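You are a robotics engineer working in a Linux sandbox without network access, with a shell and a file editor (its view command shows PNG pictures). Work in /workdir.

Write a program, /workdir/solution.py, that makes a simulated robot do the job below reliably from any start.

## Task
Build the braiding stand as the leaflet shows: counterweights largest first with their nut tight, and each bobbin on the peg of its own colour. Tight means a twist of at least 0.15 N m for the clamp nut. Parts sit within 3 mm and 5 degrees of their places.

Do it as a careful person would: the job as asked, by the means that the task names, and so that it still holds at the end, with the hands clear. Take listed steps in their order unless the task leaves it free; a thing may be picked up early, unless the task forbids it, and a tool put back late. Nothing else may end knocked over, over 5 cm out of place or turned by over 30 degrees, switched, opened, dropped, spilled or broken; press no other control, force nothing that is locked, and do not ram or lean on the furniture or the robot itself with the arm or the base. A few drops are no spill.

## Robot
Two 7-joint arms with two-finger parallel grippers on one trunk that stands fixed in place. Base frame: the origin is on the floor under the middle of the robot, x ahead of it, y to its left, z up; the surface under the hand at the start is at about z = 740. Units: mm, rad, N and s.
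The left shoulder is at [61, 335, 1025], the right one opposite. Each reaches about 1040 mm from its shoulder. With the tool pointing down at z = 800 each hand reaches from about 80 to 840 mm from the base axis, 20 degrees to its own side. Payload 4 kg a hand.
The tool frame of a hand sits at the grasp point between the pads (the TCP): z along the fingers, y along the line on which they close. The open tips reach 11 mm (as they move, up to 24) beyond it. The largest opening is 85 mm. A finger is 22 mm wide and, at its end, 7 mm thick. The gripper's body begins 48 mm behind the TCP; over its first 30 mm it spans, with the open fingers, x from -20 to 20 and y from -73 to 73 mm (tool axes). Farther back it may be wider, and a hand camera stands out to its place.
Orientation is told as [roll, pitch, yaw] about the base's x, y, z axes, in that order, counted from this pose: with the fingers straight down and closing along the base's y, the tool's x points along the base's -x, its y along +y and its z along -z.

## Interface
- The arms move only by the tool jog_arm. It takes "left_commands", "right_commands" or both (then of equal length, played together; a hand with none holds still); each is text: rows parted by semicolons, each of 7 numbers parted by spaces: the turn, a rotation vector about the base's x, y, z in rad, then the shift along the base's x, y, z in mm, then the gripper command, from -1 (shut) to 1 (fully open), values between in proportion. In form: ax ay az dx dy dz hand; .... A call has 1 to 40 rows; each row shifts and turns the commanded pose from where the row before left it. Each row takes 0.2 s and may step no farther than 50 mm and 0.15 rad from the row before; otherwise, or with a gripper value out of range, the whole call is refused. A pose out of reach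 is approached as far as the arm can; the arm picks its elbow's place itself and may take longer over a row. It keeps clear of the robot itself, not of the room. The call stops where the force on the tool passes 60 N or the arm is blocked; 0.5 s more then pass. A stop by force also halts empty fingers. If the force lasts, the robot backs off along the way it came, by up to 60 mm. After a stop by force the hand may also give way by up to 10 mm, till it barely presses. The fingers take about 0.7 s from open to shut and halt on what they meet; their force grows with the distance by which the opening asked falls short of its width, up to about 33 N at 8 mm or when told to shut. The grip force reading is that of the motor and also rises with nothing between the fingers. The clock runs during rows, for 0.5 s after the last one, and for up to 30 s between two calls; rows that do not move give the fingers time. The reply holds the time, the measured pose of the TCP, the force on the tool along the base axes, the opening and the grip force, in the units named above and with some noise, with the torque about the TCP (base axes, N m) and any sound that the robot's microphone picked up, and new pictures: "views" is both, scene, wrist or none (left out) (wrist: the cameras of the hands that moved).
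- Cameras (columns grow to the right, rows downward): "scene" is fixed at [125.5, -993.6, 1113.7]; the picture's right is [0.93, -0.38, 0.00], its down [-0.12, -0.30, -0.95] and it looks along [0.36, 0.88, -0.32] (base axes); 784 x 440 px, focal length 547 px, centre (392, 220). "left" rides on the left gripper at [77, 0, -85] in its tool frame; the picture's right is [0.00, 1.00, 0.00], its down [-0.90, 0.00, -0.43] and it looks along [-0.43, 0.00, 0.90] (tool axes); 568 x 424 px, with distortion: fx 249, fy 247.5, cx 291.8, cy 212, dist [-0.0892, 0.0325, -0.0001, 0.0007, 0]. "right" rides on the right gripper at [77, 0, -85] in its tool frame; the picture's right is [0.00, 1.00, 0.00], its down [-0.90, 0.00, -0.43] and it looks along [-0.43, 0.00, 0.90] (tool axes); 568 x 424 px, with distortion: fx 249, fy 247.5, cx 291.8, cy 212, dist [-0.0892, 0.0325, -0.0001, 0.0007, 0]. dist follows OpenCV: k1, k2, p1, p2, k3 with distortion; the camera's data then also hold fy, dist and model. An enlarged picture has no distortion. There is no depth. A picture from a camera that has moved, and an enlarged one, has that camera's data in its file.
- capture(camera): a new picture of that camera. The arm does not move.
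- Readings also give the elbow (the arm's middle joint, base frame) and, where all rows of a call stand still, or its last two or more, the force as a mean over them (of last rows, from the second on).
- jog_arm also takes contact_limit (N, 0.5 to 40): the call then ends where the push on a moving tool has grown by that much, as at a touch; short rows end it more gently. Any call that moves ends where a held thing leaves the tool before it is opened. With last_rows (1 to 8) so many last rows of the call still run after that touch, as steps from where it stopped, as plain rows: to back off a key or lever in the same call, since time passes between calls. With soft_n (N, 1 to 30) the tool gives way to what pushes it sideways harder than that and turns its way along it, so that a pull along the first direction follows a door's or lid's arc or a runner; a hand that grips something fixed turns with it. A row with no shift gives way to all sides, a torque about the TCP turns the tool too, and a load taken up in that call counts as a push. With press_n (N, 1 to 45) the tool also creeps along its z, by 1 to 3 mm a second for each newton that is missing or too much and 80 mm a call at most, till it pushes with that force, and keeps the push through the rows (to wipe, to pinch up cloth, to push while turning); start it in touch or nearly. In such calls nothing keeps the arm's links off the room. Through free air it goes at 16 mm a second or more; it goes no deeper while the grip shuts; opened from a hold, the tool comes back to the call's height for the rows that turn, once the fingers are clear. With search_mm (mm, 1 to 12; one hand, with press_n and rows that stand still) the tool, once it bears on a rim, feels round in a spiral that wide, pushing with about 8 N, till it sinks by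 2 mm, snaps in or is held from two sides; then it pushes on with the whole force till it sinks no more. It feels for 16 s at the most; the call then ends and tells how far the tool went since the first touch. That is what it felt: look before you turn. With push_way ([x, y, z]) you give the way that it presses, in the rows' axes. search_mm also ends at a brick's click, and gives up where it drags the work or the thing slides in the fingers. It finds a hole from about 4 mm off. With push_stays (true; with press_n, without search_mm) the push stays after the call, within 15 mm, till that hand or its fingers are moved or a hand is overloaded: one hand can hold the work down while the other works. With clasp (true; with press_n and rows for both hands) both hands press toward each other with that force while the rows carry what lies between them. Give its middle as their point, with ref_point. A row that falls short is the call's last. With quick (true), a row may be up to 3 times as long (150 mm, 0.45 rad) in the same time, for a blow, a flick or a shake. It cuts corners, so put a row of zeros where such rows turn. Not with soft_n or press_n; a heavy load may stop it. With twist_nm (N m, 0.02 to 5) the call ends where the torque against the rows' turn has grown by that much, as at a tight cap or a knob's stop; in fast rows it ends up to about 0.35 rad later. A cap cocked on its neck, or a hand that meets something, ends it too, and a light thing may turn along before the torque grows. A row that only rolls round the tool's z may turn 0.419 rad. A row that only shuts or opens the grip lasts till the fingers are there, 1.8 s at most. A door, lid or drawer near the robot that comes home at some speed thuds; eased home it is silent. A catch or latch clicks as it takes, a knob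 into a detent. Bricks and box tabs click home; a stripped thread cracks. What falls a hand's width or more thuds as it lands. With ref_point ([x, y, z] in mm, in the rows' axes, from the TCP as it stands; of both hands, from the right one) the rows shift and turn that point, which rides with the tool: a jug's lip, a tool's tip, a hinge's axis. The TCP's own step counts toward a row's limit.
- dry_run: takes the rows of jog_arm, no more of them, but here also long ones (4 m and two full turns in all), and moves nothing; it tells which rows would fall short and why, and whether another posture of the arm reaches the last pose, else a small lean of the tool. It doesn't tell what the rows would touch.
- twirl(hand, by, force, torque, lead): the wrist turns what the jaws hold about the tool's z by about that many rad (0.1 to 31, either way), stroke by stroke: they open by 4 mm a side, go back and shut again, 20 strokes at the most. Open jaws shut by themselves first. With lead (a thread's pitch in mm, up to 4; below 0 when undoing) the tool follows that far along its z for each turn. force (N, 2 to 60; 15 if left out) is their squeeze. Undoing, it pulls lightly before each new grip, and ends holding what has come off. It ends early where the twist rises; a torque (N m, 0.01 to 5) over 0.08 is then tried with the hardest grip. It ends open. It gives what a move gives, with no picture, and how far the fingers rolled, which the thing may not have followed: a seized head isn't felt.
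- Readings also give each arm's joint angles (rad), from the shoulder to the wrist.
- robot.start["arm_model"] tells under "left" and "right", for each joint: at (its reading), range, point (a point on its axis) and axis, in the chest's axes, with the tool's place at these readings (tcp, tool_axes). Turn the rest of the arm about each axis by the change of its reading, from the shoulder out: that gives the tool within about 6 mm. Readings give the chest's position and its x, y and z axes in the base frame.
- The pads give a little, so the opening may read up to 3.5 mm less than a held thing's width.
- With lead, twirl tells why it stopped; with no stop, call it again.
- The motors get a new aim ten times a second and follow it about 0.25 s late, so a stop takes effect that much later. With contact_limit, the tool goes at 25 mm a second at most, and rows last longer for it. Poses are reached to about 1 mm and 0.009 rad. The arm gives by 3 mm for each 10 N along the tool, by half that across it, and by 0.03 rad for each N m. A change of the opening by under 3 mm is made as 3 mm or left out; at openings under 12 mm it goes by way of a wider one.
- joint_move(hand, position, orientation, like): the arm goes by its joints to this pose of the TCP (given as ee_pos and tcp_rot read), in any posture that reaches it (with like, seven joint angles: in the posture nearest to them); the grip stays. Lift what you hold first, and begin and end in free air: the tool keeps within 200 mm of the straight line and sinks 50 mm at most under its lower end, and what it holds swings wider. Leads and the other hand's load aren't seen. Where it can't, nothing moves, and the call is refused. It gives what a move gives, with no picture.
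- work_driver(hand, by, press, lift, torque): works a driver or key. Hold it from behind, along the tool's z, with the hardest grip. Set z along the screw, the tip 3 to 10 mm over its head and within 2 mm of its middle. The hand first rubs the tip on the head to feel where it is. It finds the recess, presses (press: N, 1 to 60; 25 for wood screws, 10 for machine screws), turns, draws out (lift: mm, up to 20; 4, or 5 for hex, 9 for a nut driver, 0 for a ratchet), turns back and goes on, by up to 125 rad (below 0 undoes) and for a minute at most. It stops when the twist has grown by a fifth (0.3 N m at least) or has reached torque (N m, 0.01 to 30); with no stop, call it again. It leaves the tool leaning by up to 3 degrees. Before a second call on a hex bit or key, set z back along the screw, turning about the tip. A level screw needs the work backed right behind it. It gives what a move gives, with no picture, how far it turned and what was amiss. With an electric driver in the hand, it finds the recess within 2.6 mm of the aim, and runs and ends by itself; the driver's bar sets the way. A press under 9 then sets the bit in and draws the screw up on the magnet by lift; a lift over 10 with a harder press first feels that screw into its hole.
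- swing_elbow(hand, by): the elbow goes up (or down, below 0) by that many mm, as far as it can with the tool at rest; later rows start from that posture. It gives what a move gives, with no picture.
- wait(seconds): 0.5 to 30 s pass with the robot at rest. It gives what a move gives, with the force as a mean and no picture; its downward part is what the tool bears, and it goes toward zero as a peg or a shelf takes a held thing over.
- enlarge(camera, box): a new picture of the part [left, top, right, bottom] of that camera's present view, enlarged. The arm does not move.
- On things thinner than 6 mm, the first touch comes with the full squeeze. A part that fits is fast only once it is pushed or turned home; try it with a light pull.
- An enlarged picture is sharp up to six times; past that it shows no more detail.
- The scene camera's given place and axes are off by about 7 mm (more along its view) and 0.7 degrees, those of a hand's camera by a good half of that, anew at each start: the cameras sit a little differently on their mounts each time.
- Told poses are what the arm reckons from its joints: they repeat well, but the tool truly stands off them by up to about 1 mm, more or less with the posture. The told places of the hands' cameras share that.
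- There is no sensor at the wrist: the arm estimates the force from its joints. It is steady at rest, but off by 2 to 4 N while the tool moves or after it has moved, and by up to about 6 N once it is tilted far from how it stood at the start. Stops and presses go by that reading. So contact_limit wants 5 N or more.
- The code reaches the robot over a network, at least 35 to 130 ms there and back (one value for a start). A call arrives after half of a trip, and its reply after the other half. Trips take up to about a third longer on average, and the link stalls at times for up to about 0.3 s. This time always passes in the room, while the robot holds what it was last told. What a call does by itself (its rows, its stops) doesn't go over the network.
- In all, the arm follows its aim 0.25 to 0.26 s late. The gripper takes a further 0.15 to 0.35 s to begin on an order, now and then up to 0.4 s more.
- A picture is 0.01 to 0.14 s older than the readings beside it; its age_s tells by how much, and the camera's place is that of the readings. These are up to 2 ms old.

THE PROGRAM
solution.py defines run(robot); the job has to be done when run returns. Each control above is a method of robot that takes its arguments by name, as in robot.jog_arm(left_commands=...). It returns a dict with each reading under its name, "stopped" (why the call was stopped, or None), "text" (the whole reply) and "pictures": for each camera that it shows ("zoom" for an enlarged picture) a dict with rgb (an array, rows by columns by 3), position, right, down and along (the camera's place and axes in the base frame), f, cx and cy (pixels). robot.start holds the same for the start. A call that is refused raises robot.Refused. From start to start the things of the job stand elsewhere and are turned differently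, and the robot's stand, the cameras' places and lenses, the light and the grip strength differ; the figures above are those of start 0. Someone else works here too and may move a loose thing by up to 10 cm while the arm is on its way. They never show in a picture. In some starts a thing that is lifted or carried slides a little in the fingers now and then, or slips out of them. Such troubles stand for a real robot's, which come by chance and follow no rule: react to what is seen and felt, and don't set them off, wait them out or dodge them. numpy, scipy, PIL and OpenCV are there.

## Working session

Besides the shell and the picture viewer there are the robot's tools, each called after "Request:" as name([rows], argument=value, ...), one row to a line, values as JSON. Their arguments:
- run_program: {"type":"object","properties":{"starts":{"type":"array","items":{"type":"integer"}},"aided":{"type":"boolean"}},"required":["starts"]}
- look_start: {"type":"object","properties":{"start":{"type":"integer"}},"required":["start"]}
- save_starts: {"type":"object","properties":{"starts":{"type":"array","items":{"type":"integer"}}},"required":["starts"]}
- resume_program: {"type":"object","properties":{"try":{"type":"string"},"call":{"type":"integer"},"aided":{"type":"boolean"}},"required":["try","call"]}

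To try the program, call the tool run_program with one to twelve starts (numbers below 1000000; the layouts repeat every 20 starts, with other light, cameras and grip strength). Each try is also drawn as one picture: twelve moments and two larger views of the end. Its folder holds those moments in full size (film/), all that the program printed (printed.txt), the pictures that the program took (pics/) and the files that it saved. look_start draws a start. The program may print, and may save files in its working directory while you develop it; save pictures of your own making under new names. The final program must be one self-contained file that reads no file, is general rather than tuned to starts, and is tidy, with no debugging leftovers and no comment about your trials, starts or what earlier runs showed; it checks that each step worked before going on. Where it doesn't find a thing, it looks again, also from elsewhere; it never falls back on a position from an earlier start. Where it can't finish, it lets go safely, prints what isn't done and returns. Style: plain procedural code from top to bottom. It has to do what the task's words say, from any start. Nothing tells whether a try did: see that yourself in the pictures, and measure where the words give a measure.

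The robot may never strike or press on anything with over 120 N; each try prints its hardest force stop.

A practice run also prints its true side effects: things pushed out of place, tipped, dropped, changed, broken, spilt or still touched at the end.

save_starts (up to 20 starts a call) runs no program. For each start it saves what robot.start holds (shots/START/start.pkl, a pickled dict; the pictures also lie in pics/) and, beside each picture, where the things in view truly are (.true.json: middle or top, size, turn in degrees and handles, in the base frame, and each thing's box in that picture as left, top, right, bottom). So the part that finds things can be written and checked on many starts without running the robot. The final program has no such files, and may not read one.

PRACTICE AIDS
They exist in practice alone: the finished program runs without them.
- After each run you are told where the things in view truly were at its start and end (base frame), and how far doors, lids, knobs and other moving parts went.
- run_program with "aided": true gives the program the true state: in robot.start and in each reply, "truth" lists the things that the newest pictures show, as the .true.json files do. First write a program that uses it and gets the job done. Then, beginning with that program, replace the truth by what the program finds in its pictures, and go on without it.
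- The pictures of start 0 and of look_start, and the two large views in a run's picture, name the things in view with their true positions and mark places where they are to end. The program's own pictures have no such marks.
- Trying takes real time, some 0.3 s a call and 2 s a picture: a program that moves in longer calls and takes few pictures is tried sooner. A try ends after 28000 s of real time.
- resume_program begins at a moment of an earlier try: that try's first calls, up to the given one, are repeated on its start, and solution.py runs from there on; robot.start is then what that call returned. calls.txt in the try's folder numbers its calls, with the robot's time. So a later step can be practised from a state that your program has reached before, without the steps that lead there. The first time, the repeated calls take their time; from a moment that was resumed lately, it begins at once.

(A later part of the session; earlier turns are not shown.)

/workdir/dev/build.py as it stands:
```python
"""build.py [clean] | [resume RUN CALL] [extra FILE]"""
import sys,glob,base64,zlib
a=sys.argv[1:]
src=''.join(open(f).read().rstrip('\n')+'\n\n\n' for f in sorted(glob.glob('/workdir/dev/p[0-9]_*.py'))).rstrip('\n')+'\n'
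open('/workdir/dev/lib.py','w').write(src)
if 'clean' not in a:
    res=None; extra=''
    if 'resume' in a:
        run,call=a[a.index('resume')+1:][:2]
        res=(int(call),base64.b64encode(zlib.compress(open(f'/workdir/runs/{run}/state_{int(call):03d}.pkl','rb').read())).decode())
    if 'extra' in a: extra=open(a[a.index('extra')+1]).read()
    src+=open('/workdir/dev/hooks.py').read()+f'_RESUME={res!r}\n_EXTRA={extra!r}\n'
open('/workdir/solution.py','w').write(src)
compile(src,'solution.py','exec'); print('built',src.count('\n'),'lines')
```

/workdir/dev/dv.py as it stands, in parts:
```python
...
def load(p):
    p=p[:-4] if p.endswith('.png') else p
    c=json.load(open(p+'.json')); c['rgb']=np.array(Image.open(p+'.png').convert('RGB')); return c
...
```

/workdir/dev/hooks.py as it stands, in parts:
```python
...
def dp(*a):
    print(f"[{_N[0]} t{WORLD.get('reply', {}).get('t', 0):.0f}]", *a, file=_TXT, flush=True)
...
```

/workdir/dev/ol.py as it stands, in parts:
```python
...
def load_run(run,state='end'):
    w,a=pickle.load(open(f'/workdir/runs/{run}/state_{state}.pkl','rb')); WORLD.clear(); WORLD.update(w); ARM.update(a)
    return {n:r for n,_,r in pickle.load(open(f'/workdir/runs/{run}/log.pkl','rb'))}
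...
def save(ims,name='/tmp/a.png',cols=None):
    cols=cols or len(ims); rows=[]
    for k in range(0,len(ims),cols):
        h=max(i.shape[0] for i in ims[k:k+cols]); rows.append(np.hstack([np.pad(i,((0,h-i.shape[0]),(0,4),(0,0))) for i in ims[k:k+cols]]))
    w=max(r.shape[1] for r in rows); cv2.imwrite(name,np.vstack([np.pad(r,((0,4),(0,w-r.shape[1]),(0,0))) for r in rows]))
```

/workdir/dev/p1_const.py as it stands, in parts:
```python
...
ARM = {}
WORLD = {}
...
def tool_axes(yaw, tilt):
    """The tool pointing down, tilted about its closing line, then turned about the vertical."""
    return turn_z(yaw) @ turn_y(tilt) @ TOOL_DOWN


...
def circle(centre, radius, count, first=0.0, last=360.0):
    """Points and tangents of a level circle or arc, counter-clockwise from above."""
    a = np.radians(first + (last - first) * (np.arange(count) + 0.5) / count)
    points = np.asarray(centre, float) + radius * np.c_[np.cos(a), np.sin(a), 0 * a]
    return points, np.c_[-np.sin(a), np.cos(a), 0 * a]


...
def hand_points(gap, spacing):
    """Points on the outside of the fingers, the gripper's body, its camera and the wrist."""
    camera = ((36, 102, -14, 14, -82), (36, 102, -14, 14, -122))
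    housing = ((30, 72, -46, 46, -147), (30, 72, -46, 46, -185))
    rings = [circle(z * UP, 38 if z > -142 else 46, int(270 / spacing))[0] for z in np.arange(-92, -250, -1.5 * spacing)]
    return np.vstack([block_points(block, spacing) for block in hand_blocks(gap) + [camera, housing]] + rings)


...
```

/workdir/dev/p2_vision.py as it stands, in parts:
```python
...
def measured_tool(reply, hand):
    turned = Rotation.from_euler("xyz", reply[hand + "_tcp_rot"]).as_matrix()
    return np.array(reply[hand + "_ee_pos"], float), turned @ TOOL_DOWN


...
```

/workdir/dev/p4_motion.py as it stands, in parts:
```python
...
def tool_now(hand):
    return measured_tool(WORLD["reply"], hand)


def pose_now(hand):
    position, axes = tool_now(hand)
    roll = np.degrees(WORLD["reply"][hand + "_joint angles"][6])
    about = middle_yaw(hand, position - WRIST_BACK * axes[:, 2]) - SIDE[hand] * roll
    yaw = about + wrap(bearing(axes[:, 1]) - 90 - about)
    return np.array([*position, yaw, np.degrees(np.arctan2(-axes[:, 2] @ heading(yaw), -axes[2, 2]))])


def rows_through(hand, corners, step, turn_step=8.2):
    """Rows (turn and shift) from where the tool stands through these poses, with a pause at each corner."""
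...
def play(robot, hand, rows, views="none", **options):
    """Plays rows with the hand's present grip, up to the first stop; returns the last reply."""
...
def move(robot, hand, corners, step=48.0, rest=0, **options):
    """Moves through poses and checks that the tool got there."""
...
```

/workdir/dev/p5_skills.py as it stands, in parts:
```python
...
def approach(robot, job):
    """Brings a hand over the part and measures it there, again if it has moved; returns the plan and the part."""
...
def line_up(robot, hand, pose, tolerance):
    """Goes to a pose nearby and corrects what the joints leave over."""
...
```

```bash
cd /workdir/runs/013_start0; awk '/STEP nut/,/STEP leg 2/' dev.txt | cut -c1-420; echo ......; awk '/STEP orange/,0' dev.txt | cut -c1-330; tail -5 calls.txt
```

```text
[91 t212] ==== STEP nut
[91 t212] plan nut left (0, 4.0, 0, 0, 0) [ 260. -128.  768.  200.    0.] [438.9 -84.  827.9 200.1   0. ] cost 21  cpu 0.0
[91 t212] route 1 [1085.] cpu 0.0
[93 t212]     jog_arm r 11  [ 489.4 -499.3 1084.9] F [ 0.  -0.5 -1.3] gap 85.1 q [-0.4  0.4  0.   1.3 -0.   1.5  0. ] 
[93 t216] route 1 [833.] cpu 0.0
[95 t216]     jog_arm l 17  [ 258.6 -128.7  833.3] F [-0.2 -0.2 -0.3] gap 85.1 q [ 0.9  0.7 -0.4  1.6  0.3  0.9 -1.8] 
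[95 t220] fit nut foot [ 257. -126.  740.] d [ 2.2 -3.   0. ] rot [0.  0.  2.3] edge 0.91 cpu 0.1
[96 t220]     jog_arm l 3  [ 257.1 -125.6  789.2] F [ 0.7 -0.9  0.6] gap 40.3 q [ 1.   0.8 -0.3  1.6  0.3  0.8 -1.8] 
[97 t222]     jog_arm l 5 {'contact_limit': 10} [ 257.2 -126.5  767.7] F [ 0.1 -0.1  0.8] gap 40.3 q [ 1.   0.8 -0.3  1.7  0.3  0.7 -1.8] 
[98 t224]     jog_arm l 1  [ 257.3 -126.5  767.8] F [ 0.1 -0.2  1. ] gap 25.8 q [ 1.   0.8 -0.3  1.7  0.3  0.7 -1.8] 
[98 t225] fit nut foot [ 256.9 -126.5  740. ] d [ 0.3 -0.  -0. ] rot [-0.   0.   1.1] edge 0.86 cpu 0.1
[98 t225] fit nut foot [ 257.6 -126.3  740.4] d [-0.7  0.1  0.4] rot [ 0.   1.9 -1.6] edge 0.88 cpu 0.1
[99 t225]     jog_arm l 3  [ 257.3 -125.3  787.4] F [ 0.7  0.2 -2.1] gap 25.8 q [ 1.   0.8 -0.3  1.7  0.3  0.7 -1.8] 
[100 t227]     jog_arm l 1  [ 257.4 -126.1  833.1] F [ 0.1 -1.5 -1.1] gap 25.8 q [ 0.9  0.7 -0.3  1.6  0.3  0.9 -1.8] 
[100 t228] route 3 [878.2 878.2 853.2] cpu 0.0
[102 t228]     jog_arm l 11  [438.8 -83.9 852.9] F [ 0.5 -0.5  0.4] gap 25.8 q [ 0.6  0.8 -0.4  1.3  0.3  1.1 -1.4] 
[102 t230] fit nut foot [439.5 -83.7 826.1] d [-0.5 -0.   0.6] rot [ 0.  -0.4  0.4] edge 0.87 cpu 0.0
[102 t230] held True  [0. 0. 0.]
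[102 t230] base True [439.28, -84.52, 763.98, 0.07] d [0.39, -0.53, 0.12, -0.05]
[103 t230]     jog_arm l 2  [439.2 -84.3 843.5] F [-0.2 -1.2  0.6] gap 25.8 q [ 0.6  0.8 -0.4  1.3  0.3  1.  -1.4] 
[104 t231]     jog_arm l 2  [439.4 -84.3 843.7] F [-0.1 -1.1  0.5] gap 25.8 q [ 0.6  0.8 -0.4  1.3  0.3  1.  -1.4] 
[105 t232]     jog_arm l 7 {'contact_limit': 7} [439.6 -84.5 833.5] F [-1.4 -0.1  2.5] gap 25.5 q [ 0.6  0.8 -0.4  1.4  0.3  1.  -1.4] stopped in row 6 (left hand): TOUCH
[105 t234] lowered, left 9.7
[106 t234]     twirl l 1 {'hand': 'left', 'by': 31, 'force': 15, 'torque': 0.2, 'lead': 1.0} [439.3 -84.1 832.7] F [ 0.5 -1.   1.1] gap 38.8 q [ 0.4  1.  -0.9  1.3  0.8  1.2  2.8] 
[106 t234]       text: fingers rolled: 17.104 | strokes: 6
[107 t299]     twirl l 1 {'hand': 'left', 'by': 31, 'force': 15, 'torque': 0.2, 'lead': 1.0} [439.4 -84.2 832.4] F [ 0.6 -0.5 -0.9] gap 38.4 q [ 0.4  1.  -0.9  1.3  0.8  1.2  2.8] 
[107 t299]       text: fingers rolled: 15.708 | strokes: 6
[108 t371]     twirl l 1 {'hand': 'left', 'by': 31, 'force': 15, 'torque': 0.2, 'lead': 1.0} [439.8 -84.3 831.2] F [ 0.4 -0.7  0.4] gap 38.4 q [ 0.6  0.9 -0.4  1.3  0.4  1.   0.9] the twist at the wrist rose to the torque asked for
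[108 t371]       text: fingers rolled: 4.712 | strokes: 4
[109 t411]     jog_arm l 1  [439.8 -84.3 831.3] F [ 0.3 -0.7  0.4] gap 38.4 q [ 0.6  0.9 -0.4  1.3  0.4  1.   0.9] 
[110 t412]     jog_arm l 2  [439.3 -84.3 857.9] F [ 0.5 -1.8 -1.4] gap 38.4 q [ 0.6  0.8 -0.4  1.3  0.3  1.1  0.9] 
[110 t413] ==== STEP leg 1
[110 t413] plan leg 1 right (0, 150.0, 0, 0, 0) [ 576.2 -419.   919.5  160.     0. ] [472.2 -42.5 924.5 160.1   0. ] cost 8  cpu 0.7
[110 t413] route 1 [1085.] cpu 0.0
[112 t413]     jog_arm l 17  [ 490.2  501.3 1085.9] F [ 0.1 -1.4 -0.5] gap 85.1 q [-0.2  0.4  0.2  1.3 -0.1  1.5  0.1] 
[112 t417] route 1 [984.5] cpu 0.0
[114 t417]     jog_arm r 6  [ 575.8 -420.3  984.3] F [ 0.1  0.2 -1.4] gap 85.1 q [-0.2  0.6 -0.   1.3  0.   1.3 -0.2] 
[114 t420] fit leg foot [ 571.8 -422.1  745. ] d [ 3.   4.5 -0. ] rot [ 0.  -0.1  0. ] edge 0.94 cpu 0.1
[115 t420]     jog_arm r 3  [ 571.3 -422.3  958.5] F [ 0.5 -0.8 -1.6] gap 28.1 q [-0.2  0.6 -0.   1.4  0.   1.2 -0.2] 
[116 t423]     jog_arm r 8 {'contact_limit': 10} [ 572.1 -422.   918.6] F [-0.6 -0.7 -0.6] gap 28.1 q [-0.2  0.6 -0.   1.4  0.   1.1 -0.2] 
[117 t425]     jog_arm r 1  [ 572.  -422.   918.7] F [-0.5 -0.9 -0.9] gap 14.1 q [-0.2  0.6 -0.   1.4  0.   1.1 -0.2] 
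[117 t426] fit leg foot [ 571.6 -421.9  745. ] d [0.4 0.1 0. ] rot [0. 0. 0.] edge 0.92 cpu 0.1
[117 t426] fit leg foot [ 571.7 -422.   745. ] d [-0.2  0.  -0. ] rot [ 0.   0.1 -0.1] edge 0.92 cpu 0.1
[118 t426]     jog_arm r 3  [ 572.4 -422.   939.8] F [-0.6 -0.9 -1.2] gap 14.1 q [-0.2  0.6 -0.   1.4  0.   1.2 -0.2] 
[119 t428]     jog_arm r 1  [ 571.8 -421.7  984.7] F [ 0.5 -0.9 -2.6] gap 14.1 q [-0.2  0.5 -0.   1.3  0.   1.3 -0.2] 
[119 t428] route 3 [984.7 984.7 951.7] cpu 1.4
[121 t428]     jog_arm r 14  [472.8 -42.7 950.9] F [ 0.7 -0.4 -1.8] gap 14.1 q [ 0.5  0.5 -0.1  1.4  0.1  1.1 -1. ] 
[121 t433] fit leg foot [472.5 -41.8 778.6] d [-0.2  0.   1.4] rot [-0.  -0.4 -0.1] edge 0.83 cpu 0.2
[121 t433] held True  [0. 0. 0.]
[121 t433] base True [438.96, -84.01, 764.0, 0.08] d [-0.32, 0.51, 0.02, 0.01]
[122 t433]     jog_arm r 2  [472.1 -42.4 941.8] F [ 0.9 -0.8 -1.9] gap 14.1 q [ 0.5  0.6 -0.1  1.5  0.1  1.1 -1. ] 
[123 t435]     jog_arm r 2  [472.3 -41.4 942. ] F [ 1.2 -0.8 -1.9] gap 14.1 q [ 0.6  0.5 -0.1  1.5  0.1  1.1 -1. ] 
[124 t436]     jog_arm r 2  [472.5 -42.  941.5] F [ 0.8 -0.6 -1.7] gap 14.1 q [ 0.5  0.6 -0.1  1.5  0.1  1.1 -1. ] 
[125 t437]     jog_arm r 8 {'contact_limit': 7} [473.1 -42.  923.5] F [-0.8 -1.3  4.6] gap 14.1 q [ 0.5  0.6 -0.1  1.5  0.1  1.1 -1. ] 
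[125 t439] lowered, left 3.8
[126 t439]     jog_arm r 1  [473.1 -42.1 923.5] F [-0.2 -1.  -0.9] gap 25.5 q [ 0.5  0.6 -0.1  1.5  0.1  1.1 -1. ] 
[127 t440]     jog_arm r 3  [472.9 -42.  964. ] F [ 0.5 -1.2 -2.1] gap 25.5 q [ 0.5  0.5 -0.1  1.4  0.1  1.2 -1. ] 
[127 t441] ==== STEP leg 2
......
[264 t710] ==== STEP orange bobbin
[264 t710] plan orange bobbin right (-4, 4.0, 0, 0, 0) [372.2 157.6 767.8 120.   -4. ] [ 401.7 -175.5  792.1   90.1   -4. ] cost 26  cpu 1.8
[264 t710] route 3 [981.1 981.1 832.8] cpu 2.0
[266 t710]     jog_arm r 16  [372.9 157.8 831.8] F [-0.5 -0.5 -1.1] gap 84.7 q [ 1.   0.8  0.1  1.3 -0.2  1.  -1.9] 
[266 t717] fit bobbin foot [372.  155.7 740. ] d [-2.   1.1 -0. ] rot [ 0. -0. -0.] edge 0.97 cpu 0.0
[267 t717]     jog_arm r 2  [371.7 155.2 810.1] F [-0.2 -1.  -1.3] gap 50.2 q [ 1.   0.8  0.1  1.4 -0.2  0.9 -1.9] 
[268 t719]     jog_arm r 9 {'contact_limit': 10} [372.7 155.  767.6] F [-0.3 -0.4 -1.2] gap 50.2 q [ 1.   0.9  0.1  1.4 -0.2  0.8 -1.9] 
[269 t721]     jog_arm r 1  [372.8 155.1 768. ] F [-0.2 -0.3 -1.3] gap 35.7 q [ 1.   0.9  0.1  1.4 -0.2  0.8 -1.9] 
[269 t723] fit bobbin foot [372.4 155.8 740. ] d [-0.1  0.1 -0. ] rot [-0. -0.  0.] edge 0.91 cpu 0.1
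[269 t723] fit bobbin foot [372.2 156.3 739.6] d [ 0.5 -0.1 -0.4] rot [ 0.  -0.5  0. ] edge 0.95 cpu 0.0
[270 t723]     jog_arm r 3  [372.4 155.3 788.3] F [-1.2 -0.7 -2.2] gap 35.7 q [ 1.   0.9  0.1  1.4 -0.2  0.9 -1.9] 
[271 t724]     jog_arm r 1  [371.9 154.4 831.4] F [-0.2  0.  -0.6] gap 35.7 q [ 1.   0.8  0.1  1.3 -0.2  1.  -1.9] 
[271 t726] route 3 [1032.2 1032.2  832.2] cpu 2.1
[273 t726]     jog_arm r 19  [ 404.5 -174.3  842.1] F [-1.4  0.3 17.5] gap 35.7 q [ 0.5  0.4  0.2  2.1 -0.3  0.6 -1.6] 
[273 t732] Traceback (most recent call last):
  File "solution.py", line 1394, in run
    _run(robot)
    ~~~~^^^^^^^
  File "solution.py", line 1319, in run
    build(robot)
    ~~~~~^^^^^^^
  File "solution.py", line 1313, in build
    if put_in(robot, job, pick_up(robot, job)):
       ~~~~~~^^^^^^^^^^^^^^^^^^^^^^^^^^^^^^^^^
  File "solution.py", line 1286, in put_in
    view = look_from(robot, hand, raised(holding_pose(hand, goal, plan["put"]), goal["entry"] + HOVER), [plan["put"]])
  File "solution.py", line 1011, in look_from
    return picture_of(travel(robot, hand, pose, onward, rest=2, views="wrist"), hand)
                      ~~~~~~^^^^^^^^^^^^^^^^^^^^^^^^^^^^^^^^^^^^^^^^^^^^^^^^^^
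  File "solution.py", line 1002, in travel
    return move(robot, hand, way, **options)
  File "solution.py", line 952, in move
    raise Trouble(f"the {hand} arm stopped {np.linalg.norm(miss[:3]):.0f} mm short: {reply['stopped']}")
<run_path>.Trouble: the right arm stopped 10 mm short: None

269 722.6 s jog_arm
270 723.9 s jog_arm
271 725.6 s jog_arm
272 727.8 s dry_run
273 732.1 s jog_arm
```

View /workdir/runs/013_start0/film.png

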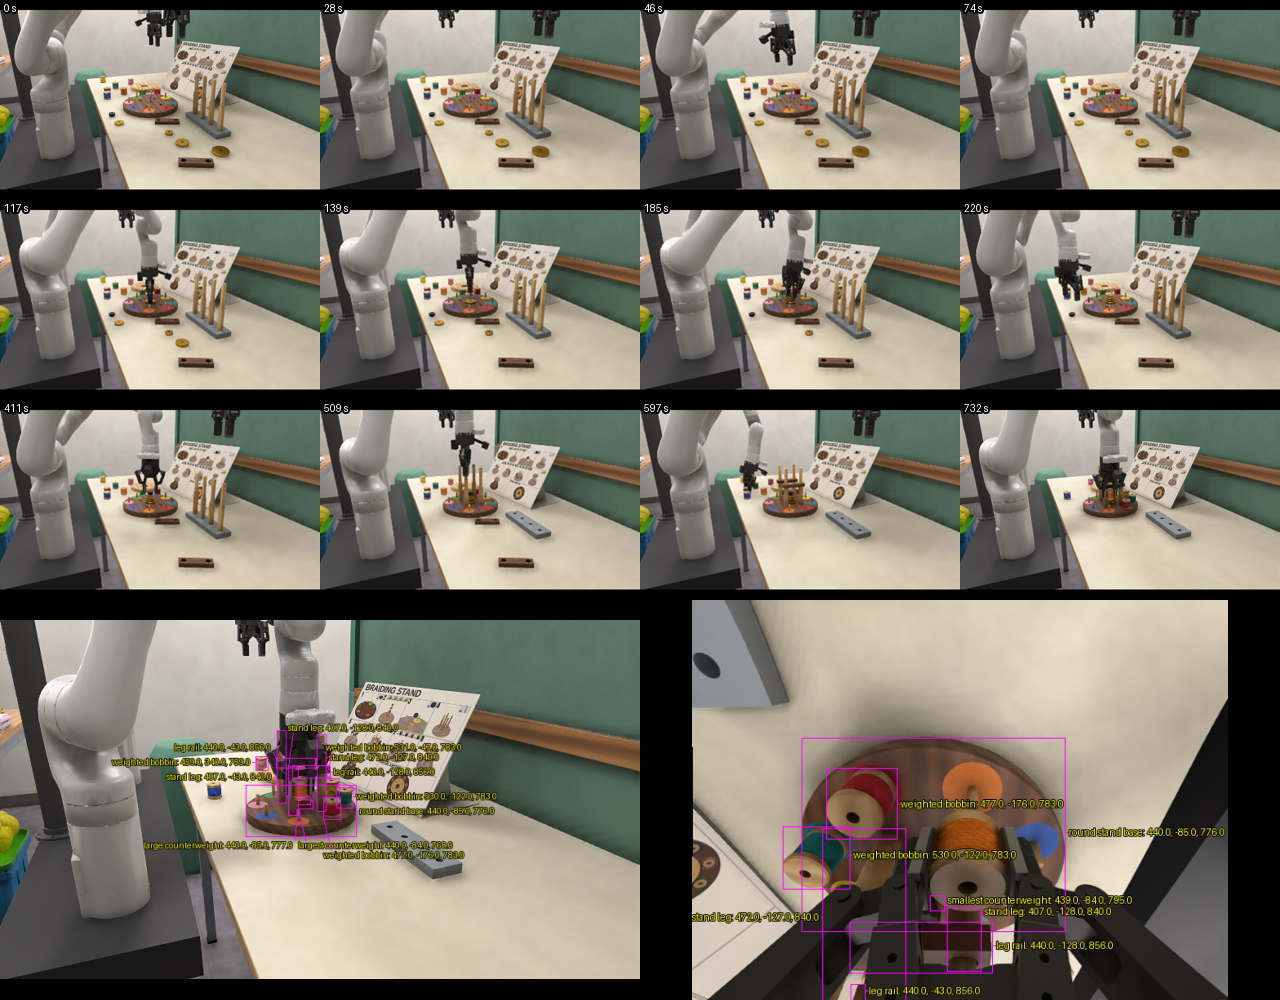

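```bash
cd /workdir/runs/013_start0; ls film pics | head -40; cd ../013_start5; awk '/STEP orange/,0' dev.txt | cut -c1-330 | grep -v "^  \|^Trace" | tail -22; cd ../013_start4; awk '/STEP leg 2/,0' dev.txt | cut -c1-330 | grep -v "^  \|^Trace"
```

```text
film:
00_0s.png
01_28s.png
02_46s.png
03_74s.png
04_117s.png
05_139s.png
06_185s.png
07_220s.png
08_411s.png
09_509s.png
10_597s.png
11_732s.png

pics:
000_left.json
000_left.png
000_right.json
000_right.png
000_scene.json
000_scene.png
007_left.json
007_left.png
008_left.json
008_left.png
011_right.json
011_right.png
012_right.json
012_right.png
017_left.json
017_left.png
018_left.json
018_left.png
020_left.json
020_left.png
021_left.json
021_left.png
028_right.json
028_right.png
029_right.json
[251 t706] ==== STEP orange bobbin
[251 t706] plan orange bobbin left (-4, 4.0, 0, 0, 0) [ 275.6 -120.2  767.8   30.    -4. ] [385.7  12.6 792.   12.7  -4. ] cost 19  cpu 1.8
[251 t706] route 1 [832.8] cpu 0.0
[253 t706]     jog_arm l 5  [ 275.4 -120.8  832.9] F [-0.1 -0.5  0. ] gap 85.0 q [ 0.7  0.9 -0.9  1.6  0.8  1.1  0.8] 
[253 t709] fit bobbin foot [ 274.7 -122.3  740. ] d [-1.3  0.4 -0. ] rot [0. 0. 0.] edge 0.95 cpu 0.0
[254 t709]     jog_arm l 2  [ 274.4 -122.8  809.4] F [-1.5  0.7  0.1] gap 50.4 q [ 0.7  0.9 -0.8  1.6  0.8  1.   0.8] 
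[255 t711]     jog_arm l 9 {'contact_limit': 10} [ 273.7 -122.9  767.6] F [-1.   0.1  0.6] gap 50.4 q [ 0.7  1.  -0.8  1.6  0.9  1.   0.8] 
[256 t713]     jog_arm l 1  [ 273.9 -122.9  768. ] F [-1.6 -0.1  1. ] gap 34.6 q [ 0.7  1.  -0.8  1.6  0.9  1.   0.8] 
[256 t715] fit bobbin foot [ 275.1 -122.3  740. ] d [ 0.3 -0.1 -0. ] rot [-0. -0.  0.] edge 0.89 cpu 0.1
[256 t715] fit bobbin foot [ 275.6 -122.   739.6] d [ 0.6  0.1 -0.4] rot [-0.  -0.3 -0.1] edge 0.89 cpu 0.1
[257 t715]     jog_arm l 3  [ 274.6 -122.5  787.9] F [-0.5  0.7 -0.5] gap 34.6 q [ 0.7  0.9 -0.8  1.6  0.9  1.   0.8] 
[258 t717]     jog_arm l 1  [ 274.3 -121.6  832.8] F [-0.7 -0.1 -1.9] gap 34.6 q [ 0.7  0.9 -0.8  1.6  0.8  1.1  0.8] 
[258 t718] route 3 [857.8 857.8 832.2] cpu 0.1
[260 t718]     jog_arm l 10  [387.5  10.5 842. ] F [-1.1  0.7 19.3] gap 34.6 q [ 0.2  0.8 -1.   1.8  0.9  1.   1.3] 
[260 t720] Traceback (most recent call last):
<run_path>.Trouble: the left arm stopped 10 mm short: None

[119 t422] ==== STEP leg 2
[119 t422] plan leg 2 right (0, 150.0, 0, 0, 0) [ 696.4 -288.1  919.5  180.     0. ] [453.6 -84.8 924.3 176.1   0. ] cost 10  cpu 0.6
[119 t422] route 2 [984.5 984.5] cpu 0.0
[121 t422]     jog_arm r 10  [ 696.6 -288.5  984.1] F [-2.5  1.7  1.4] gap 85.2 q [ 0.1  0.9  0.   0.7 -0.   1.6 -0.1] 
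[121 t426] fit leg foot [ 700.1 -292.5  745. ] d [-1.5  5.5 -0. ] rot [-0.1 -0.1  0. ] edge 0.83 cpu 0.1
[122 t426]     jog_arm r 3  [ 700.4 -292.6  957.7] F [-0.5  0.7 -0.1] gap 28.1 q [ 0.1  0.9  0.   0.7 -0.   1.5 -0.1] 
[123 t428]     jog_arm r 8 {'contact_limit': 10} [ 700.4 -292.7  918.5] F [0.7 1.1 0.7] gap 28.1 q [ 0.1  0.9  0.   0.8 -0.   1.4 -0. ] 
[124 t430]     jog_arm r 1  [ 700.5 -292.8  919.8] F [-0.3  1.6  0.4] gap 14.0 q [ 0.1  0.9  0.   0.8 -0.   1.4 -0. ] 
[124 t431] fit leg foot [ 700.5 -292.9  745. ] d [-0.1 -0.4 -0. ] rot [-0. -0.  0.] edge 0.76 cpu 0.2
[124 t431] fit leg foot [ 700.4 -292.9  744. ] d [ 0.1 -0.  -1. ] rot [ 0.   0.3 -0.1] edge 0.78 cpu 0.1
[125 t431]     jog_arm r 3  [ 699.8 -292.5  939.3] F [-0.6  0.6 -0.3] gap 14.0 q [ 0.1  0.9  0.   0.8 -0.   1.4 -0. ] 
[126 t433]     jog_arm r 1  [ 700.7 -292.5  984.8] F [-0.3  1.2 -0.1] gap 14.0 q [ 0.1  0.9  0.   0.7 -0.   1.6 -0. ] 
[126 t434] route 2 [984.8 952.6] cpu 0.3
[128 t434]     jog_arm r 11  [453.5 -85.6 951.6] F [ 0.  -0.4 -2.2] gap 14.0 q [ 0.5  0.5 -0.   1.6  0.   1.1 -0.6] 
[128 t437] fit leg foot [454.6 -85.6 778.2] d [-0.9  0.   2.4] rot [ 0.  -0.4 -0. ] edge 0.87 cpu 0.2
[128 t437] fit leg foot [454.6 -85.6 778.2] d [-0.9  0.   2.4] rot [ 0.  -0.4 -0. ] edge 0.88 cpu 0.3
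[128 t437] held True SLID [ 0.9  0.  -2.4]
[128 t437] base True [497.53, -54.78, 763.86, -93.89] d [-0.24, -0.05, 0.01, -0.03]
[129 t437]     jog_arm r 2  [450.9 -85.1 940.2] F [-1.3  0.8  0. ] gap 14.0 q [ 0.5  0.5 -0.   1.6  0.   1.1 -0.6] 
[130 t438]     jog_arm r 8 {'contact_limit': 7} [451.7 -84.9 938.6] F [-2.   0.4  0. ] gap 14.0 q [ 0.6  0.5 -0.   1.6  0.   1.1 -0.6] stopped in row 4 (right hand): TOUCH
[130 t440] lowered, left 20.4
[131 t440]     jog_arm r 2 {'press_n': 8, 'search_mm': 2, 'push_way': [0, 0, -1]} [451.2 -83.3 938. ] F [-0.2  1.9  7.5] gap 14.0 q [ 0.6  0.5 -0.   1.6  0.   1.1 -0.7] 
[131 t440]       text: the right tool went since the first touch: [-0.2, 1.7, -0.5]
[132 t457]     jog_arm r 7 {'contact_limit': 7} [449.9 -83.  938. ] F [-1.  -0.4 -1.2] gap 14.0 q [ 0.6  0.5 -0.   1.6  0.   1.1 -0.6] stopped in row 3 (right hand): TOUCH
[132 t458] lowered, left 19.8
[133 t458]     jog_arm r 2 {'press_n': 8, 'search_mm': 4, 'push_way': [0, 0, -1]} [451.5 -83.2 937. ] F [-1.4  1.2  7.3] gap 13.6 q [ 0.5  0.5 -0.   1.6  0.   1.  -0.6] 
[133 t458]       text: the right tool went since the first touch: [0.9, -0.1, -1.0]
[134 t475]     jog_arm r 7 {'contact_limit': 7} [451.7 -83.4 937. ] F [ 1.1 -0.6  1.1] gap 13.6 q [ 0.5  0.5 -0.   1.6  0.   1.  -0.6] stopped in row 3 (right hand): TOUCH
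[134 t476] lowered, left 18.8
[135 t476]     jog_arm r 2 {'press_n': 8, 'search_mm': 6, 'push_way': [0, 0, -1]} [452.9 -78.  936.2] F [-1.2  0.8  6.8] gap 13.6 q [ 0.6  0.5 -0.   1.6  0.   1.1 -0.6] 
[135 t476]       text: the right tool went since the first touch: [1.5, 5.2, -0.8]
[136 t494]     jog_arm r 6 {'contact_limit': 7} [453.6 -78.1 936. ] F [-1.  -0.4  0. ] gap 13.6 q [ 0.6  0.5 -0.   1.6  0.   1.1 -0.6] stopped in row 3 (right hand): TOUCH
[136 t495] lowered, left 17.8
[136 t495] Traceback (most recent call last):
<run_path>.Trouble: the leg 2 stops 13.8 mm above its seat
```

```bash
cd /workdir/runs/013_start1; grep -n "STEP\|held\|text\|Trouble\|lowered" dev.txt | cut -c1-220 | tail -32; awk '/STEP smallest/,0' dev.txt | cut -c1-250 | grep -v "^  \|^Trace"; cd ..; grep -h "SLID" 013*/dev.txt; grep STEP 013_start0/dev.txt | tr '\n' ' '; python3 -c "
import cv2
im=cv2.imread('/workdir/runs/013_start0/film/11_732s.png'); print(im.shape)
im2=cv2.imread('/workdir/runs/013_start0/film/07_220s.png');im3=cv2.imread('/workdir/runs/013_start0/film/04_117s.png')
import numpy as np
h,w=im.shape[:2]
def c(i,x): return cv2.resize(i[int(.1*h):int(.62*h),int(x*w):int((x+.22)*w)],None,fx=3,fy=3,interpolation=cv2.INTER_CUBIC)
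cv2.imwrite('/tmp/a.png',np.hstack([c(im,.36)[:,:500],c(im2,.24)[:,:500],c(im3,.38)[:,:500]]))"
```

```text
28:[24 t74] ==== STEP largest weight
43:[33 t104] held True  [0. 0. 0.]
50:[38 t113] lowered, left 4.1
53:[40 t116] ==== STEP large weight
68:[49 t132] held True  [0. 0. 0.]
72:[51 t135] lowered, left 27.4
74:[52 t135]       text: the right tool went since the first touch: [0.2, 0.2, -1.5]
76:[53 t154] lowered, left 2.1
79:[55 t157] ==== STEP small weight
94:[64 t171] held True  [0. 0. 0.]
101:[69 t179] lowered, left 4.0
104:[71 t181] ==== STEP smallest weight
117:[80 t192]     jog_arm r 12  [ 413.  -179.4  874.4] F [1.  1.5 1.4] gap 0.0 q [ 0.1  0.6 -0.3  1.7  0.1  1.1 -0.4] stopped in row 4 (right hand): the held thing left the tool
138:    raise Trouble(f"the {held['kind']} has left the fingers")
139:<run_path>.Trouble: the smallest weight has left the fingers
[71 t181] ==== STEP smallest weight
[71 t181] plan smallest weight right (-14, 1.2, 0, 0, 0) [ 313.1 -291.1  767.   190.   -14. ] [484.6 -30.3 818.1 192.1 -14. ] cost 20  cpu 0.3
[71 t181] route 3 [875.8 875.8 832. ] cpu 0.1
[73 t181]     jog_arm r 12  [ 313.2 -291.2  831.8] F [1.  2.6 0.5] gap 85.2 q [-0.1  0.5 -0.3  2.2  0.2  0.8 -0.2] 
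[73 t184] fit smallest weight foot [ 306.4 -292.4  740. ] d [1.6 0.1 0. ] rot [0. 0. 0.] edge 0.96 cpu 0.1
[74 t184]     jog_arm r 3  [ 310.9 -291.7  782.7] F [-0.9  1.2  2.9] gap 42.0 q [-0.   0.6 -0.3  2.2  0.3  0.6 -0.3] 
[75 t187]     jog_arm r 4 {'contact_limit': 10} [ 311.4 -291.7  767.6] F [-0.3  1.9  3.7] gap 42.0 q [-0.   0.6 -0.2  2.2  0.3  0.6 -0.3] 
[76 t188]     jog_arm r 1  [ 311.5 -291.6  767.6] F [-0.4  2.   3.6] gap 27.6 q [-0.   0.6 -0.2  2.2  0.3  0.6 -0.3] 
[76 t190] fit smallest weight foot [ 306.2 -292.8  740. ] d [ 0.3  0.3 -0. ] rot [-0.   0.  -3.2] edge 0.98 cpu 0.1
[76 t190] fit smallest weight foot [ 306.4 -292.8  740. ] d [-0.2  0.   0. ] rot [-0.   1.4  0.1] edge 1.00 cpu 0.0
[77 t190]     jog_arm r 3  [ 312.  -291.5  787. ] F [ 0.9  1.2 -0.7] gap 27.6 q [-0.   0.6 -0.3  2.2  0.2  0.6 -0.2] 
[78 t191]     jog_arm r 1  [ 311.1 -291.9  832.8] F [1.4 3.1 0.9] gap 27.6 q [-0.1  0.5 -0.3  2.2  0.2  0.8 -0.2] 
[78 t192] route 3 [878.2 878.2 853.2] cpu 0.2
[80 t192]     jog_arm r 12  [ 413.  -179.4  874.4] F [1.  1.5 1.4] gap 0.0 q [ 0.1  0.6 -0.3  1.7  0.1  1.1 -0.4] stopped in row 4 (right hand): the held thing left the tool
[80 t193] Traceback (most recent call last):
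<run_path>.Trouble: the smallest weight has left the fingers

[50 t136] held True SLID [-0.5  0.   0.6]
[66 t161] held True SLID [-1.5 -0.   1.6]
[164 t500] held True SLID [ 1.   0.2 -2.2]
[33 t106] held True SLID [-0.3 -0.   0.4]
[128 t437] held True SLID [ 0.9  0.  -2.4]
[51 t137] held True SLID [-1.1 -0.   1.4]
[24 t76] ==== STEP largest weight [40 t120] ==== STEP large weight [57 t147] ==== STEP small weight [75 t189] ==== STEP smallest weight [91 t212] ==== STEP nut [110 t413] ==== STEP leg 1 [127 t441] ==== STEP leg 2 [142 t464] ==== STEP leg 3 [155 t485] ==== STEP leg 4 [172 t530] ==== STEP rail 1 [188 t558] ==== STEP rail 2 [202 t585] ==== STEP purple bobbin [220 t614] ==== STEP yellow bobbin [236 t644] ==== STEP teal bobbin [249 t672] ==== STEP red bobbin [264 t710] ==== STEP orange bobbin (400, 640, 3)
```

View /tmp/a.png

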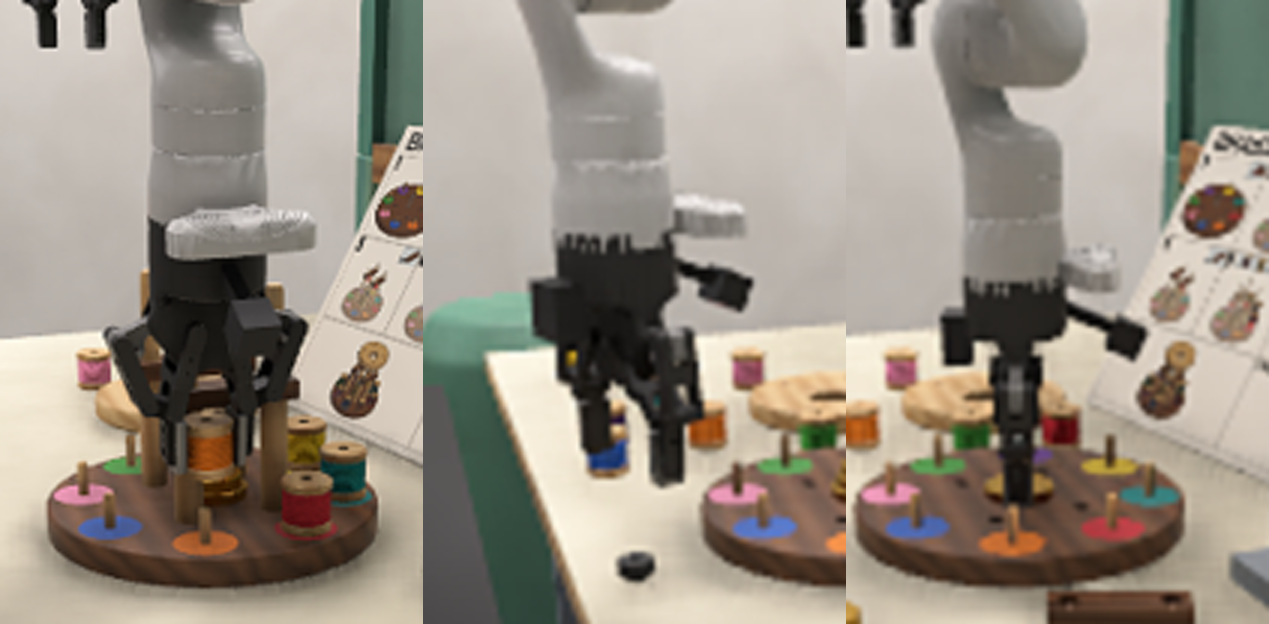

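```bash
cd /workdir; cat > /tmp/x1.py <<'E'
def _run(robot):
    job=WORLD["jobs"][0]
    plan,thing=approach(robot,job)
    hand=plan["hand"]; L=thing["at"].copy(); dp("LEG",L,hand)
    yaw=plan["pick"][3]
    ARM[hand]["gap"]=50.0
    R=tool_axes(yaw,0)
    out=[]
    for x,y in [(-30,0),(-38,0),(-50,0),(-60,0),(-64,0),(-68,0),(-50,18),(-50,22),(-50,26),(-50,-18),(-50,-22),(-50,-26),(-28,28),(-31,31),(-34,34),(31,31),(34,-34),(30,0),(42,0),(55,0),(75,0),(-22,50),(-25,50),(-22,62),(0,80)]:
        p=L-R@[x,y,0]
        move(robot,hand,[np.array([*pose_now(hand)[:2],960,yaw,0])])
        line_up(robot,hand,np.array([p[0],p[1],960,yaw,0]),0.6)
        move(robot,hand,[np.array([p[0],p[1],890,yaw,0])],step=20)
        r=play(robot,hand,rows_through(hand,[np.array([p[0],p[1],792,yaw,0])],5),contact_limit=5)
        pos,ax=tool_now(hand)
        print((x,y),np.round((np.array([L[0],L[1],925])-pos)@ax,1),bool(r["stopped"]),np.array(r[hand+"_wrist_force"])@ax)
    move(robot,hand,[np.array([*pose_now(hand)[:2],1000,yaw,0])])
    for k,yw in enumerate((160,70)):
        move(robot,hand,[np.array([330,-480,880,yw,0])],rest=2)
        sc=robot.start["pictures"].get("scene") or robot.capture(camera="scene")["pictures"]["scene"]
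        c=np.array([330,-480,980.])-sc["position"]; u=sc["cx"]+sc["f"]*(c@sc["right"])/(c@sc["along"]); v=sc["cy"]+sc["f"]*(c@sc["down"])/(c@sc["along"])
        robot.enlarge(camera="scene",box=[int(u-110),max(0,int(v-110)),int(u+110),int(v+130)])
E
python3 dev/build.py resume 013_start0 155 extra /tmp/x1.py
```

```text
built 1401 lines
```

Request:
resume_program(try="013_start0", call=155)

```text
start 0: the program ran to its end; ended at 727 s after 129 calls; force stops 0; side effects: none; picture: runs/014_start0/film.png
truly, at the start (base frame, mm): round stand base middle [440.0, -85.0, 776.0], turned -90.0 degrees; largest counterweight middle [507.0, -518.0, 744.0], turned 157.0 degrees; large counterweight middle [424.0, -431.0, 744.0], turned 141.0 degrees; small counterweight middle [269.0, -208.0, 744.0], turned 11.0 degrees; smallest counterweight middle [413.0, -353.0, 744.0], turned 20.0 degrees; stand leg middle [569.0, -261.0, 835.0], turned -89.0 degrees; stand leg middle [570.0, -315.0, 835.0], turned -89.0 degrees; stand leg middle [571.0, -369.0, 835.0], turned -89.0 degrees; stand leg middle [571.0, -423.0, 835.0], turned -89.0 degrees; leg rail middle [442.0, -269.0, 747.0], turned -112.0 degrees; leg rail middle [408.0, -543.0, 747.0], turned 66.0 degrees; weighted bobbin middle [539.0, 84.0, 759.0], turned -15.0 degrees; weighted bobbin middle [354.0, 286.0, 759.0], turned -175.0 degrees; weighted bobbin middle [306.0, 458.0, 759.0], turned -111.0 degrees; weighted bobbin middle [290.0, 191.0, 759.0], turned 125.0 degrees; weighted bobbin middle [458.0, 93.0, 759.0], turned 58.0 degrees
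truly, at the end (base frame, mm): round stand base middle [440.0, -85.0, 776.0], turned -90.0 degrees; largest counterweight middle [440.0, -84.0, 768.0], turned 157.0 degrees; large counterweight middle [439.0, -85.0, 777.0], turned 142.0 degrees; small counterweight middle [439.0, -85.0, 786.0], turned 6.0 degrees; smallest counterweight middle [439.0, -84.0, 795.0], turned 20.0 degrees; stand leg middle [472.0, -127.0, 840.0], turned -89.0 degrees; stand leg middle [407.0, -43.0, 840.0], turned -89.0 degrees; stand leg middle [570.0, -368.0, 835.0], turned -87.0 degrees; stand leg middle [473.0, -43.0, 840.0], turned -89.0 degrees; leg rail middle [442.0, -269.0, 747.0], turned -112.0 degrees; leg rail middle [408.0, -543.0, 747.0], turned 66.0 degrees; weighted bobbin middle [539.0, 84.0, 759.0], turned -15.0 degrees; weighted bobbin middle [354.0, 286.0, 759.0], turned -175.0 degrees; weighted bobbin middle [306.0, 458.0, 759.0], turned -111.0 degrees; weighted bobbin middle [290.0, 191.0, 759.0], turned 125.0 degrees; weighted bobbin middle [458.0, 93.0, 759.0], turned 58.0 degrees
(-30, 0) [-30.1   0.7 -83.3] True [0.2 0.3 1. ]
(-38, 0) [-38.9   0.8 -83.6] True [0.  0.4 1. ]
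(-50, 0) [-50.6   0.  -83.5] True [-0.2  0.5 -0.1]
(-60, 0) [ -60.3    1.  -132.8] False [0.3 0.9 1.3]
(-64, 0) [ -65.3   -0.7 -132.6] False [ 0.6 -0.4  1.1]
(-68, 0) [ -67.4    0.3 -133.4] False [ 0.1 -1.  -0. ]
(-50, 18) [-50.1  17.8 -83.6] True [0.1 0.1 0.3]
(-50, 22) [ -49.9   22.3 -132.3] False [0.2 0.5 0.8]
(-50, 26) [ -50.2   27.  -132.6] False [0.2 0.3 0.5]
(-50, -18) [-51.3 -17.5 -83.5] True [-0.   0.6  0.5]
(-50, -22) [ -49.4  -20.8 -132.9] False [-0.5  0.2  1.3]
(-50, -26) [ -50.2  -25.8 -133.5] False [-0.8 -0.1  2.3]
(-28, 28) [ -27.    27.4 -133.9] False [ 0.8  0.4 -0.7]
(-31, 31) [ -30.8   30.1 -133.6] False [-0.1 -0.2  0.6]
(-34, 34) [ -33.8   34.5 -134.1] False [-0.4  0.2  0.7]
(31, 31) [  31.9   31.1 -132.1] False [0.1 0.3 0.9]
(34, -34) [  34.4  -34.5 -132.8] False [0.2 0.1 0.9]
(30, 0) [  29.3   -0.3 -100.2] True [-0.6 -0.   0.2]
(42, 0) [  42.1   -0.7 -110.8] True [0.4 0.  0.5]
(55, 0) [  54.5    0.2 -105.9] True [0.8 1.5 1. ]
(75, 0) [ 74.8   1.4 -86.4] True [-0.7  0.4  0.7]
(-22, 50) [ -21.9   50.3 -133.2] False [-0.7 -0.4  0.6]
(-25, 50) [ -24.9   51.  -133.2] False [ 1.2 -0.2  0.7]
(-22, 62) [ -22.2   61.7 -132.7] False [0.5 0.6 1. ]
(0, 80) [   1.1   80.8 -132.4] False [0.1 0.9 1.4]
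left: ['leg 4', 'rail 1', 'rail 2'] calls 284 cpu 4
```

```bash
cd /workdir; python3 - <<'E'
exec(open('dev/ol.py').read())
log=load_run('014_start0')
ims=[]
for n,r in log.items():
    if 'zoom' in r['pictures']:
        p=r['pictures']['zoom']; im=p['rgb'][...,::-1].copy(); im=(255*(im/255.)**0.6).astype(np.uint8)
        pos,ax=measured_tool(r,'right') if 'right_ee_pos' in r else (None,None)
        if pos is None:
            pos=np.array([330,-480,880.]); ax=tool_axes((160,70)[len(ims)],0)
        def pr(P):
            c=P-p['position']; return np.c_[p['cx']+p['f']*(c@p['right'])/(c@p['along']),p['cy']+p['f']*(c@p['down'])/(c@p['along'])]
        for q in pr(pos+hand_points(50,9)@ax.T): cv2.circle(im,(int(q[0]),int(q[1])),1,(255,0,255),-1)
        box=np.array([(x,y,z) for x in (-35,-55) for y in (-15,15) for z in (-83.5,-125)])
        for q in pr(pos+box@ax.T): cv2.circle(im,(int(q[0]),int(q[1])),3,(0,255,0),-1)
        ims.append(im); print(im.shape)
save(ims)
E
```

```text
(440, 784, 3)
(440, 784, 3)
```

View /tmp/a.png

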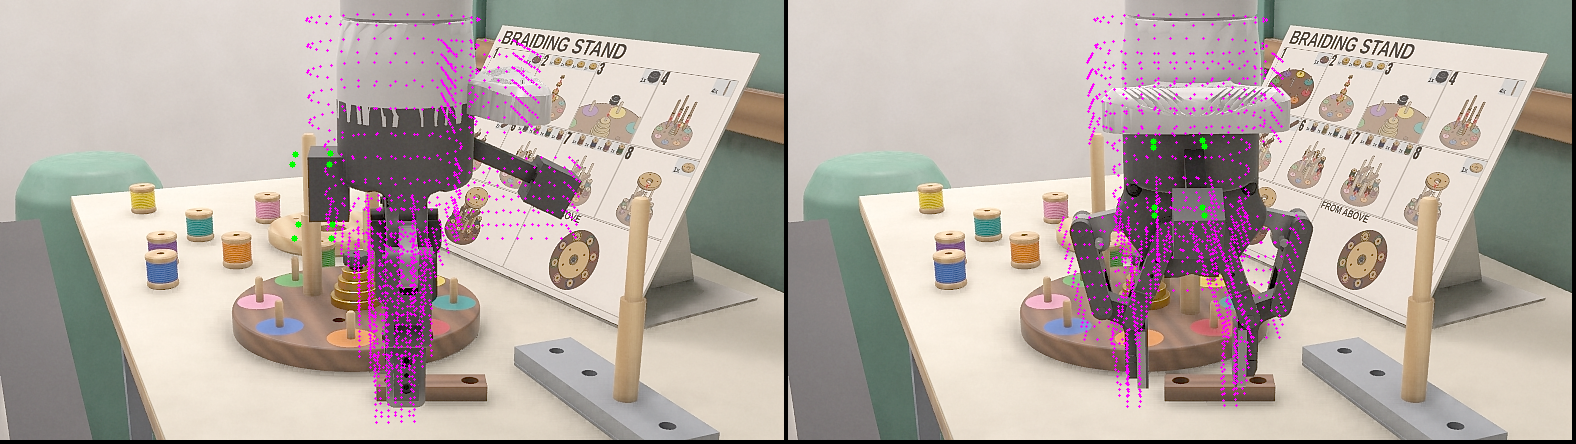

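```bash
cd /workdir; cat dev/ed.py dev/tplan.py; ls /tmp/cal.pkl; python3 - <<'E'
import json,glob
for s in range(20):
    f=glob.glob(f'/workdir/shots/{s}/**/*scene*.true.json',recursive=True)
    d=json.load(open(f[0]))
    d=d if isinstance(d,list) else d.get('things',d)
    print(s,[(t['centre'][:2],t.get('turn',t.get('yaw'))) for t in d if 'base' in t['name']], end='; ')
print(d[0])
E
nproc
```

```text
def rep(f,*pairs):
    f='/workdir/dev/'+f; s=open(f).read()
    for a,b in pairs:
        assert a in s,(f,a)
        s=s.replace(a,b)
    open(f,'w').write(s)
def between(f,a,b,new):
    f='/workdir/dev/'+f; s=open(f).read(); i=s.index(a); j=s.index(b,i) if b else len(s)
    open(f,'w').write(s[:i]+new+s[j:])
import pickle,glob,sys,time
exec(open('dev/lib.py').read())
np.set_printoptions(precision=0,suppress=True,linewidth=200)
CAL=pickle.load(open('/tmp/cal.pkl','rb'))
for f in sorted(glob.glob('runs/007_start*/log.pkl')):
    if sys.argv[1:] and f[14:16] not in sys.argv[1:]: continue
    L=pickle.load(open(f,'rb'))
    for h in SIDE: ARM[h]={'mount':CAL[f,h][4:],'calibrated':True,'held':None}
    WORLD.update(table=740.,leaflet=None,base=CAL[f,'left'][:4],loose=[],built=[],jobs=list_jobs(),reply=L[-1])
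    vs=[make_view(r,h,r['pictures'][h]) for r in L if r['tag'] in('s1','s2') for h in SIDE]
    cs=[make_view(r,h,r['pictures'][h]) for r in L for h in SIDE if r['tag']=='c'+h]
    WORLD['leaflet']=find_leaflet(vs+cs)
    for v in vs+cs: note_sightings(v)
    print(f[14:16],len(WORLD['loose']),' '.join('%s:%.1f'%(j['label'][:7],t['votes'][j['label']]) for j,t in share_out()))
    t0=time.time(); out=[]
    while WORLD['jobs']:
        job=WORLD['jobs'][0]; th=[t for j,t in share_out() if j['label']==job['label']]
        try:
            p,t=plan_step(job,th); out.append('%s %s t%d c%d%s'%(job['name'][:8],p['hand'][0],p['grasp'][0],p['cost'],'' if p['goal']['seated'] else ' RELAY'))
            if not p['goal']['seated']: t['at']=p['goal']['foot']; t['yaw']=0; continue
            forget(t)
        except Exception as e: out.append('!!'+job['name']+str(e)[:30])
        WORLD['built'].append(WORLD['jobs'].pop(0))
    print('    ','|'.join(o for o in out if ' t0 ' not in o or 'RELAY' in o or int(o.split(' c')[-1][:3])>45),'%.0fs'%(time.time()-t0))
/tmp/cal.pkl
0 [([440.0, -85.0], -90.0)]; 1 [([480.0, -31.0], -88.0)]; 2 [([582.0, -93.0], -88.0)]; 3 [([524.0, -96.0], -91.0)]; 4 [([498.0, -55.0], 176.0)]; 5 [([483.0, -4.0], -167.0)]; 6 [([533.0, 70.0], -93.0)]; 7 [([496.0, -86.0], -90.0)]; 8 [([540.0, -85.0], -90.0)]; 9 [([506.0, 82.0], -89.0)]; 10 [([679.0, -16.0], -84.0)]; 11 [([479.0, -57.0], -82.0)]; 12 [([438.0, -40.0], -92.0)]; 13 [([545.0, 51.0], -92.0)]; 14 [([540.0, 15.0], -90.0)]; 15 [([516.0, -28.0], -87.0)]; 16 [([615.0, 85.0], -178.0)]; 17 [([563.0, 82.0], -81.0)]; 18 [([475.0, 87.0], -90.0)]; 19 [([546.0, 53.0], -86.0)]; {'name': 'round stand base', 'centre': [546.0, 53.0, 776.0], 'size': [250.0, 250.0, 72.0], 'yaw': -86.0, 'tilt': 0, 'foot_top_z': [740.0, 811.0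], 'box': [315, 184, 397, 246]}
2
```

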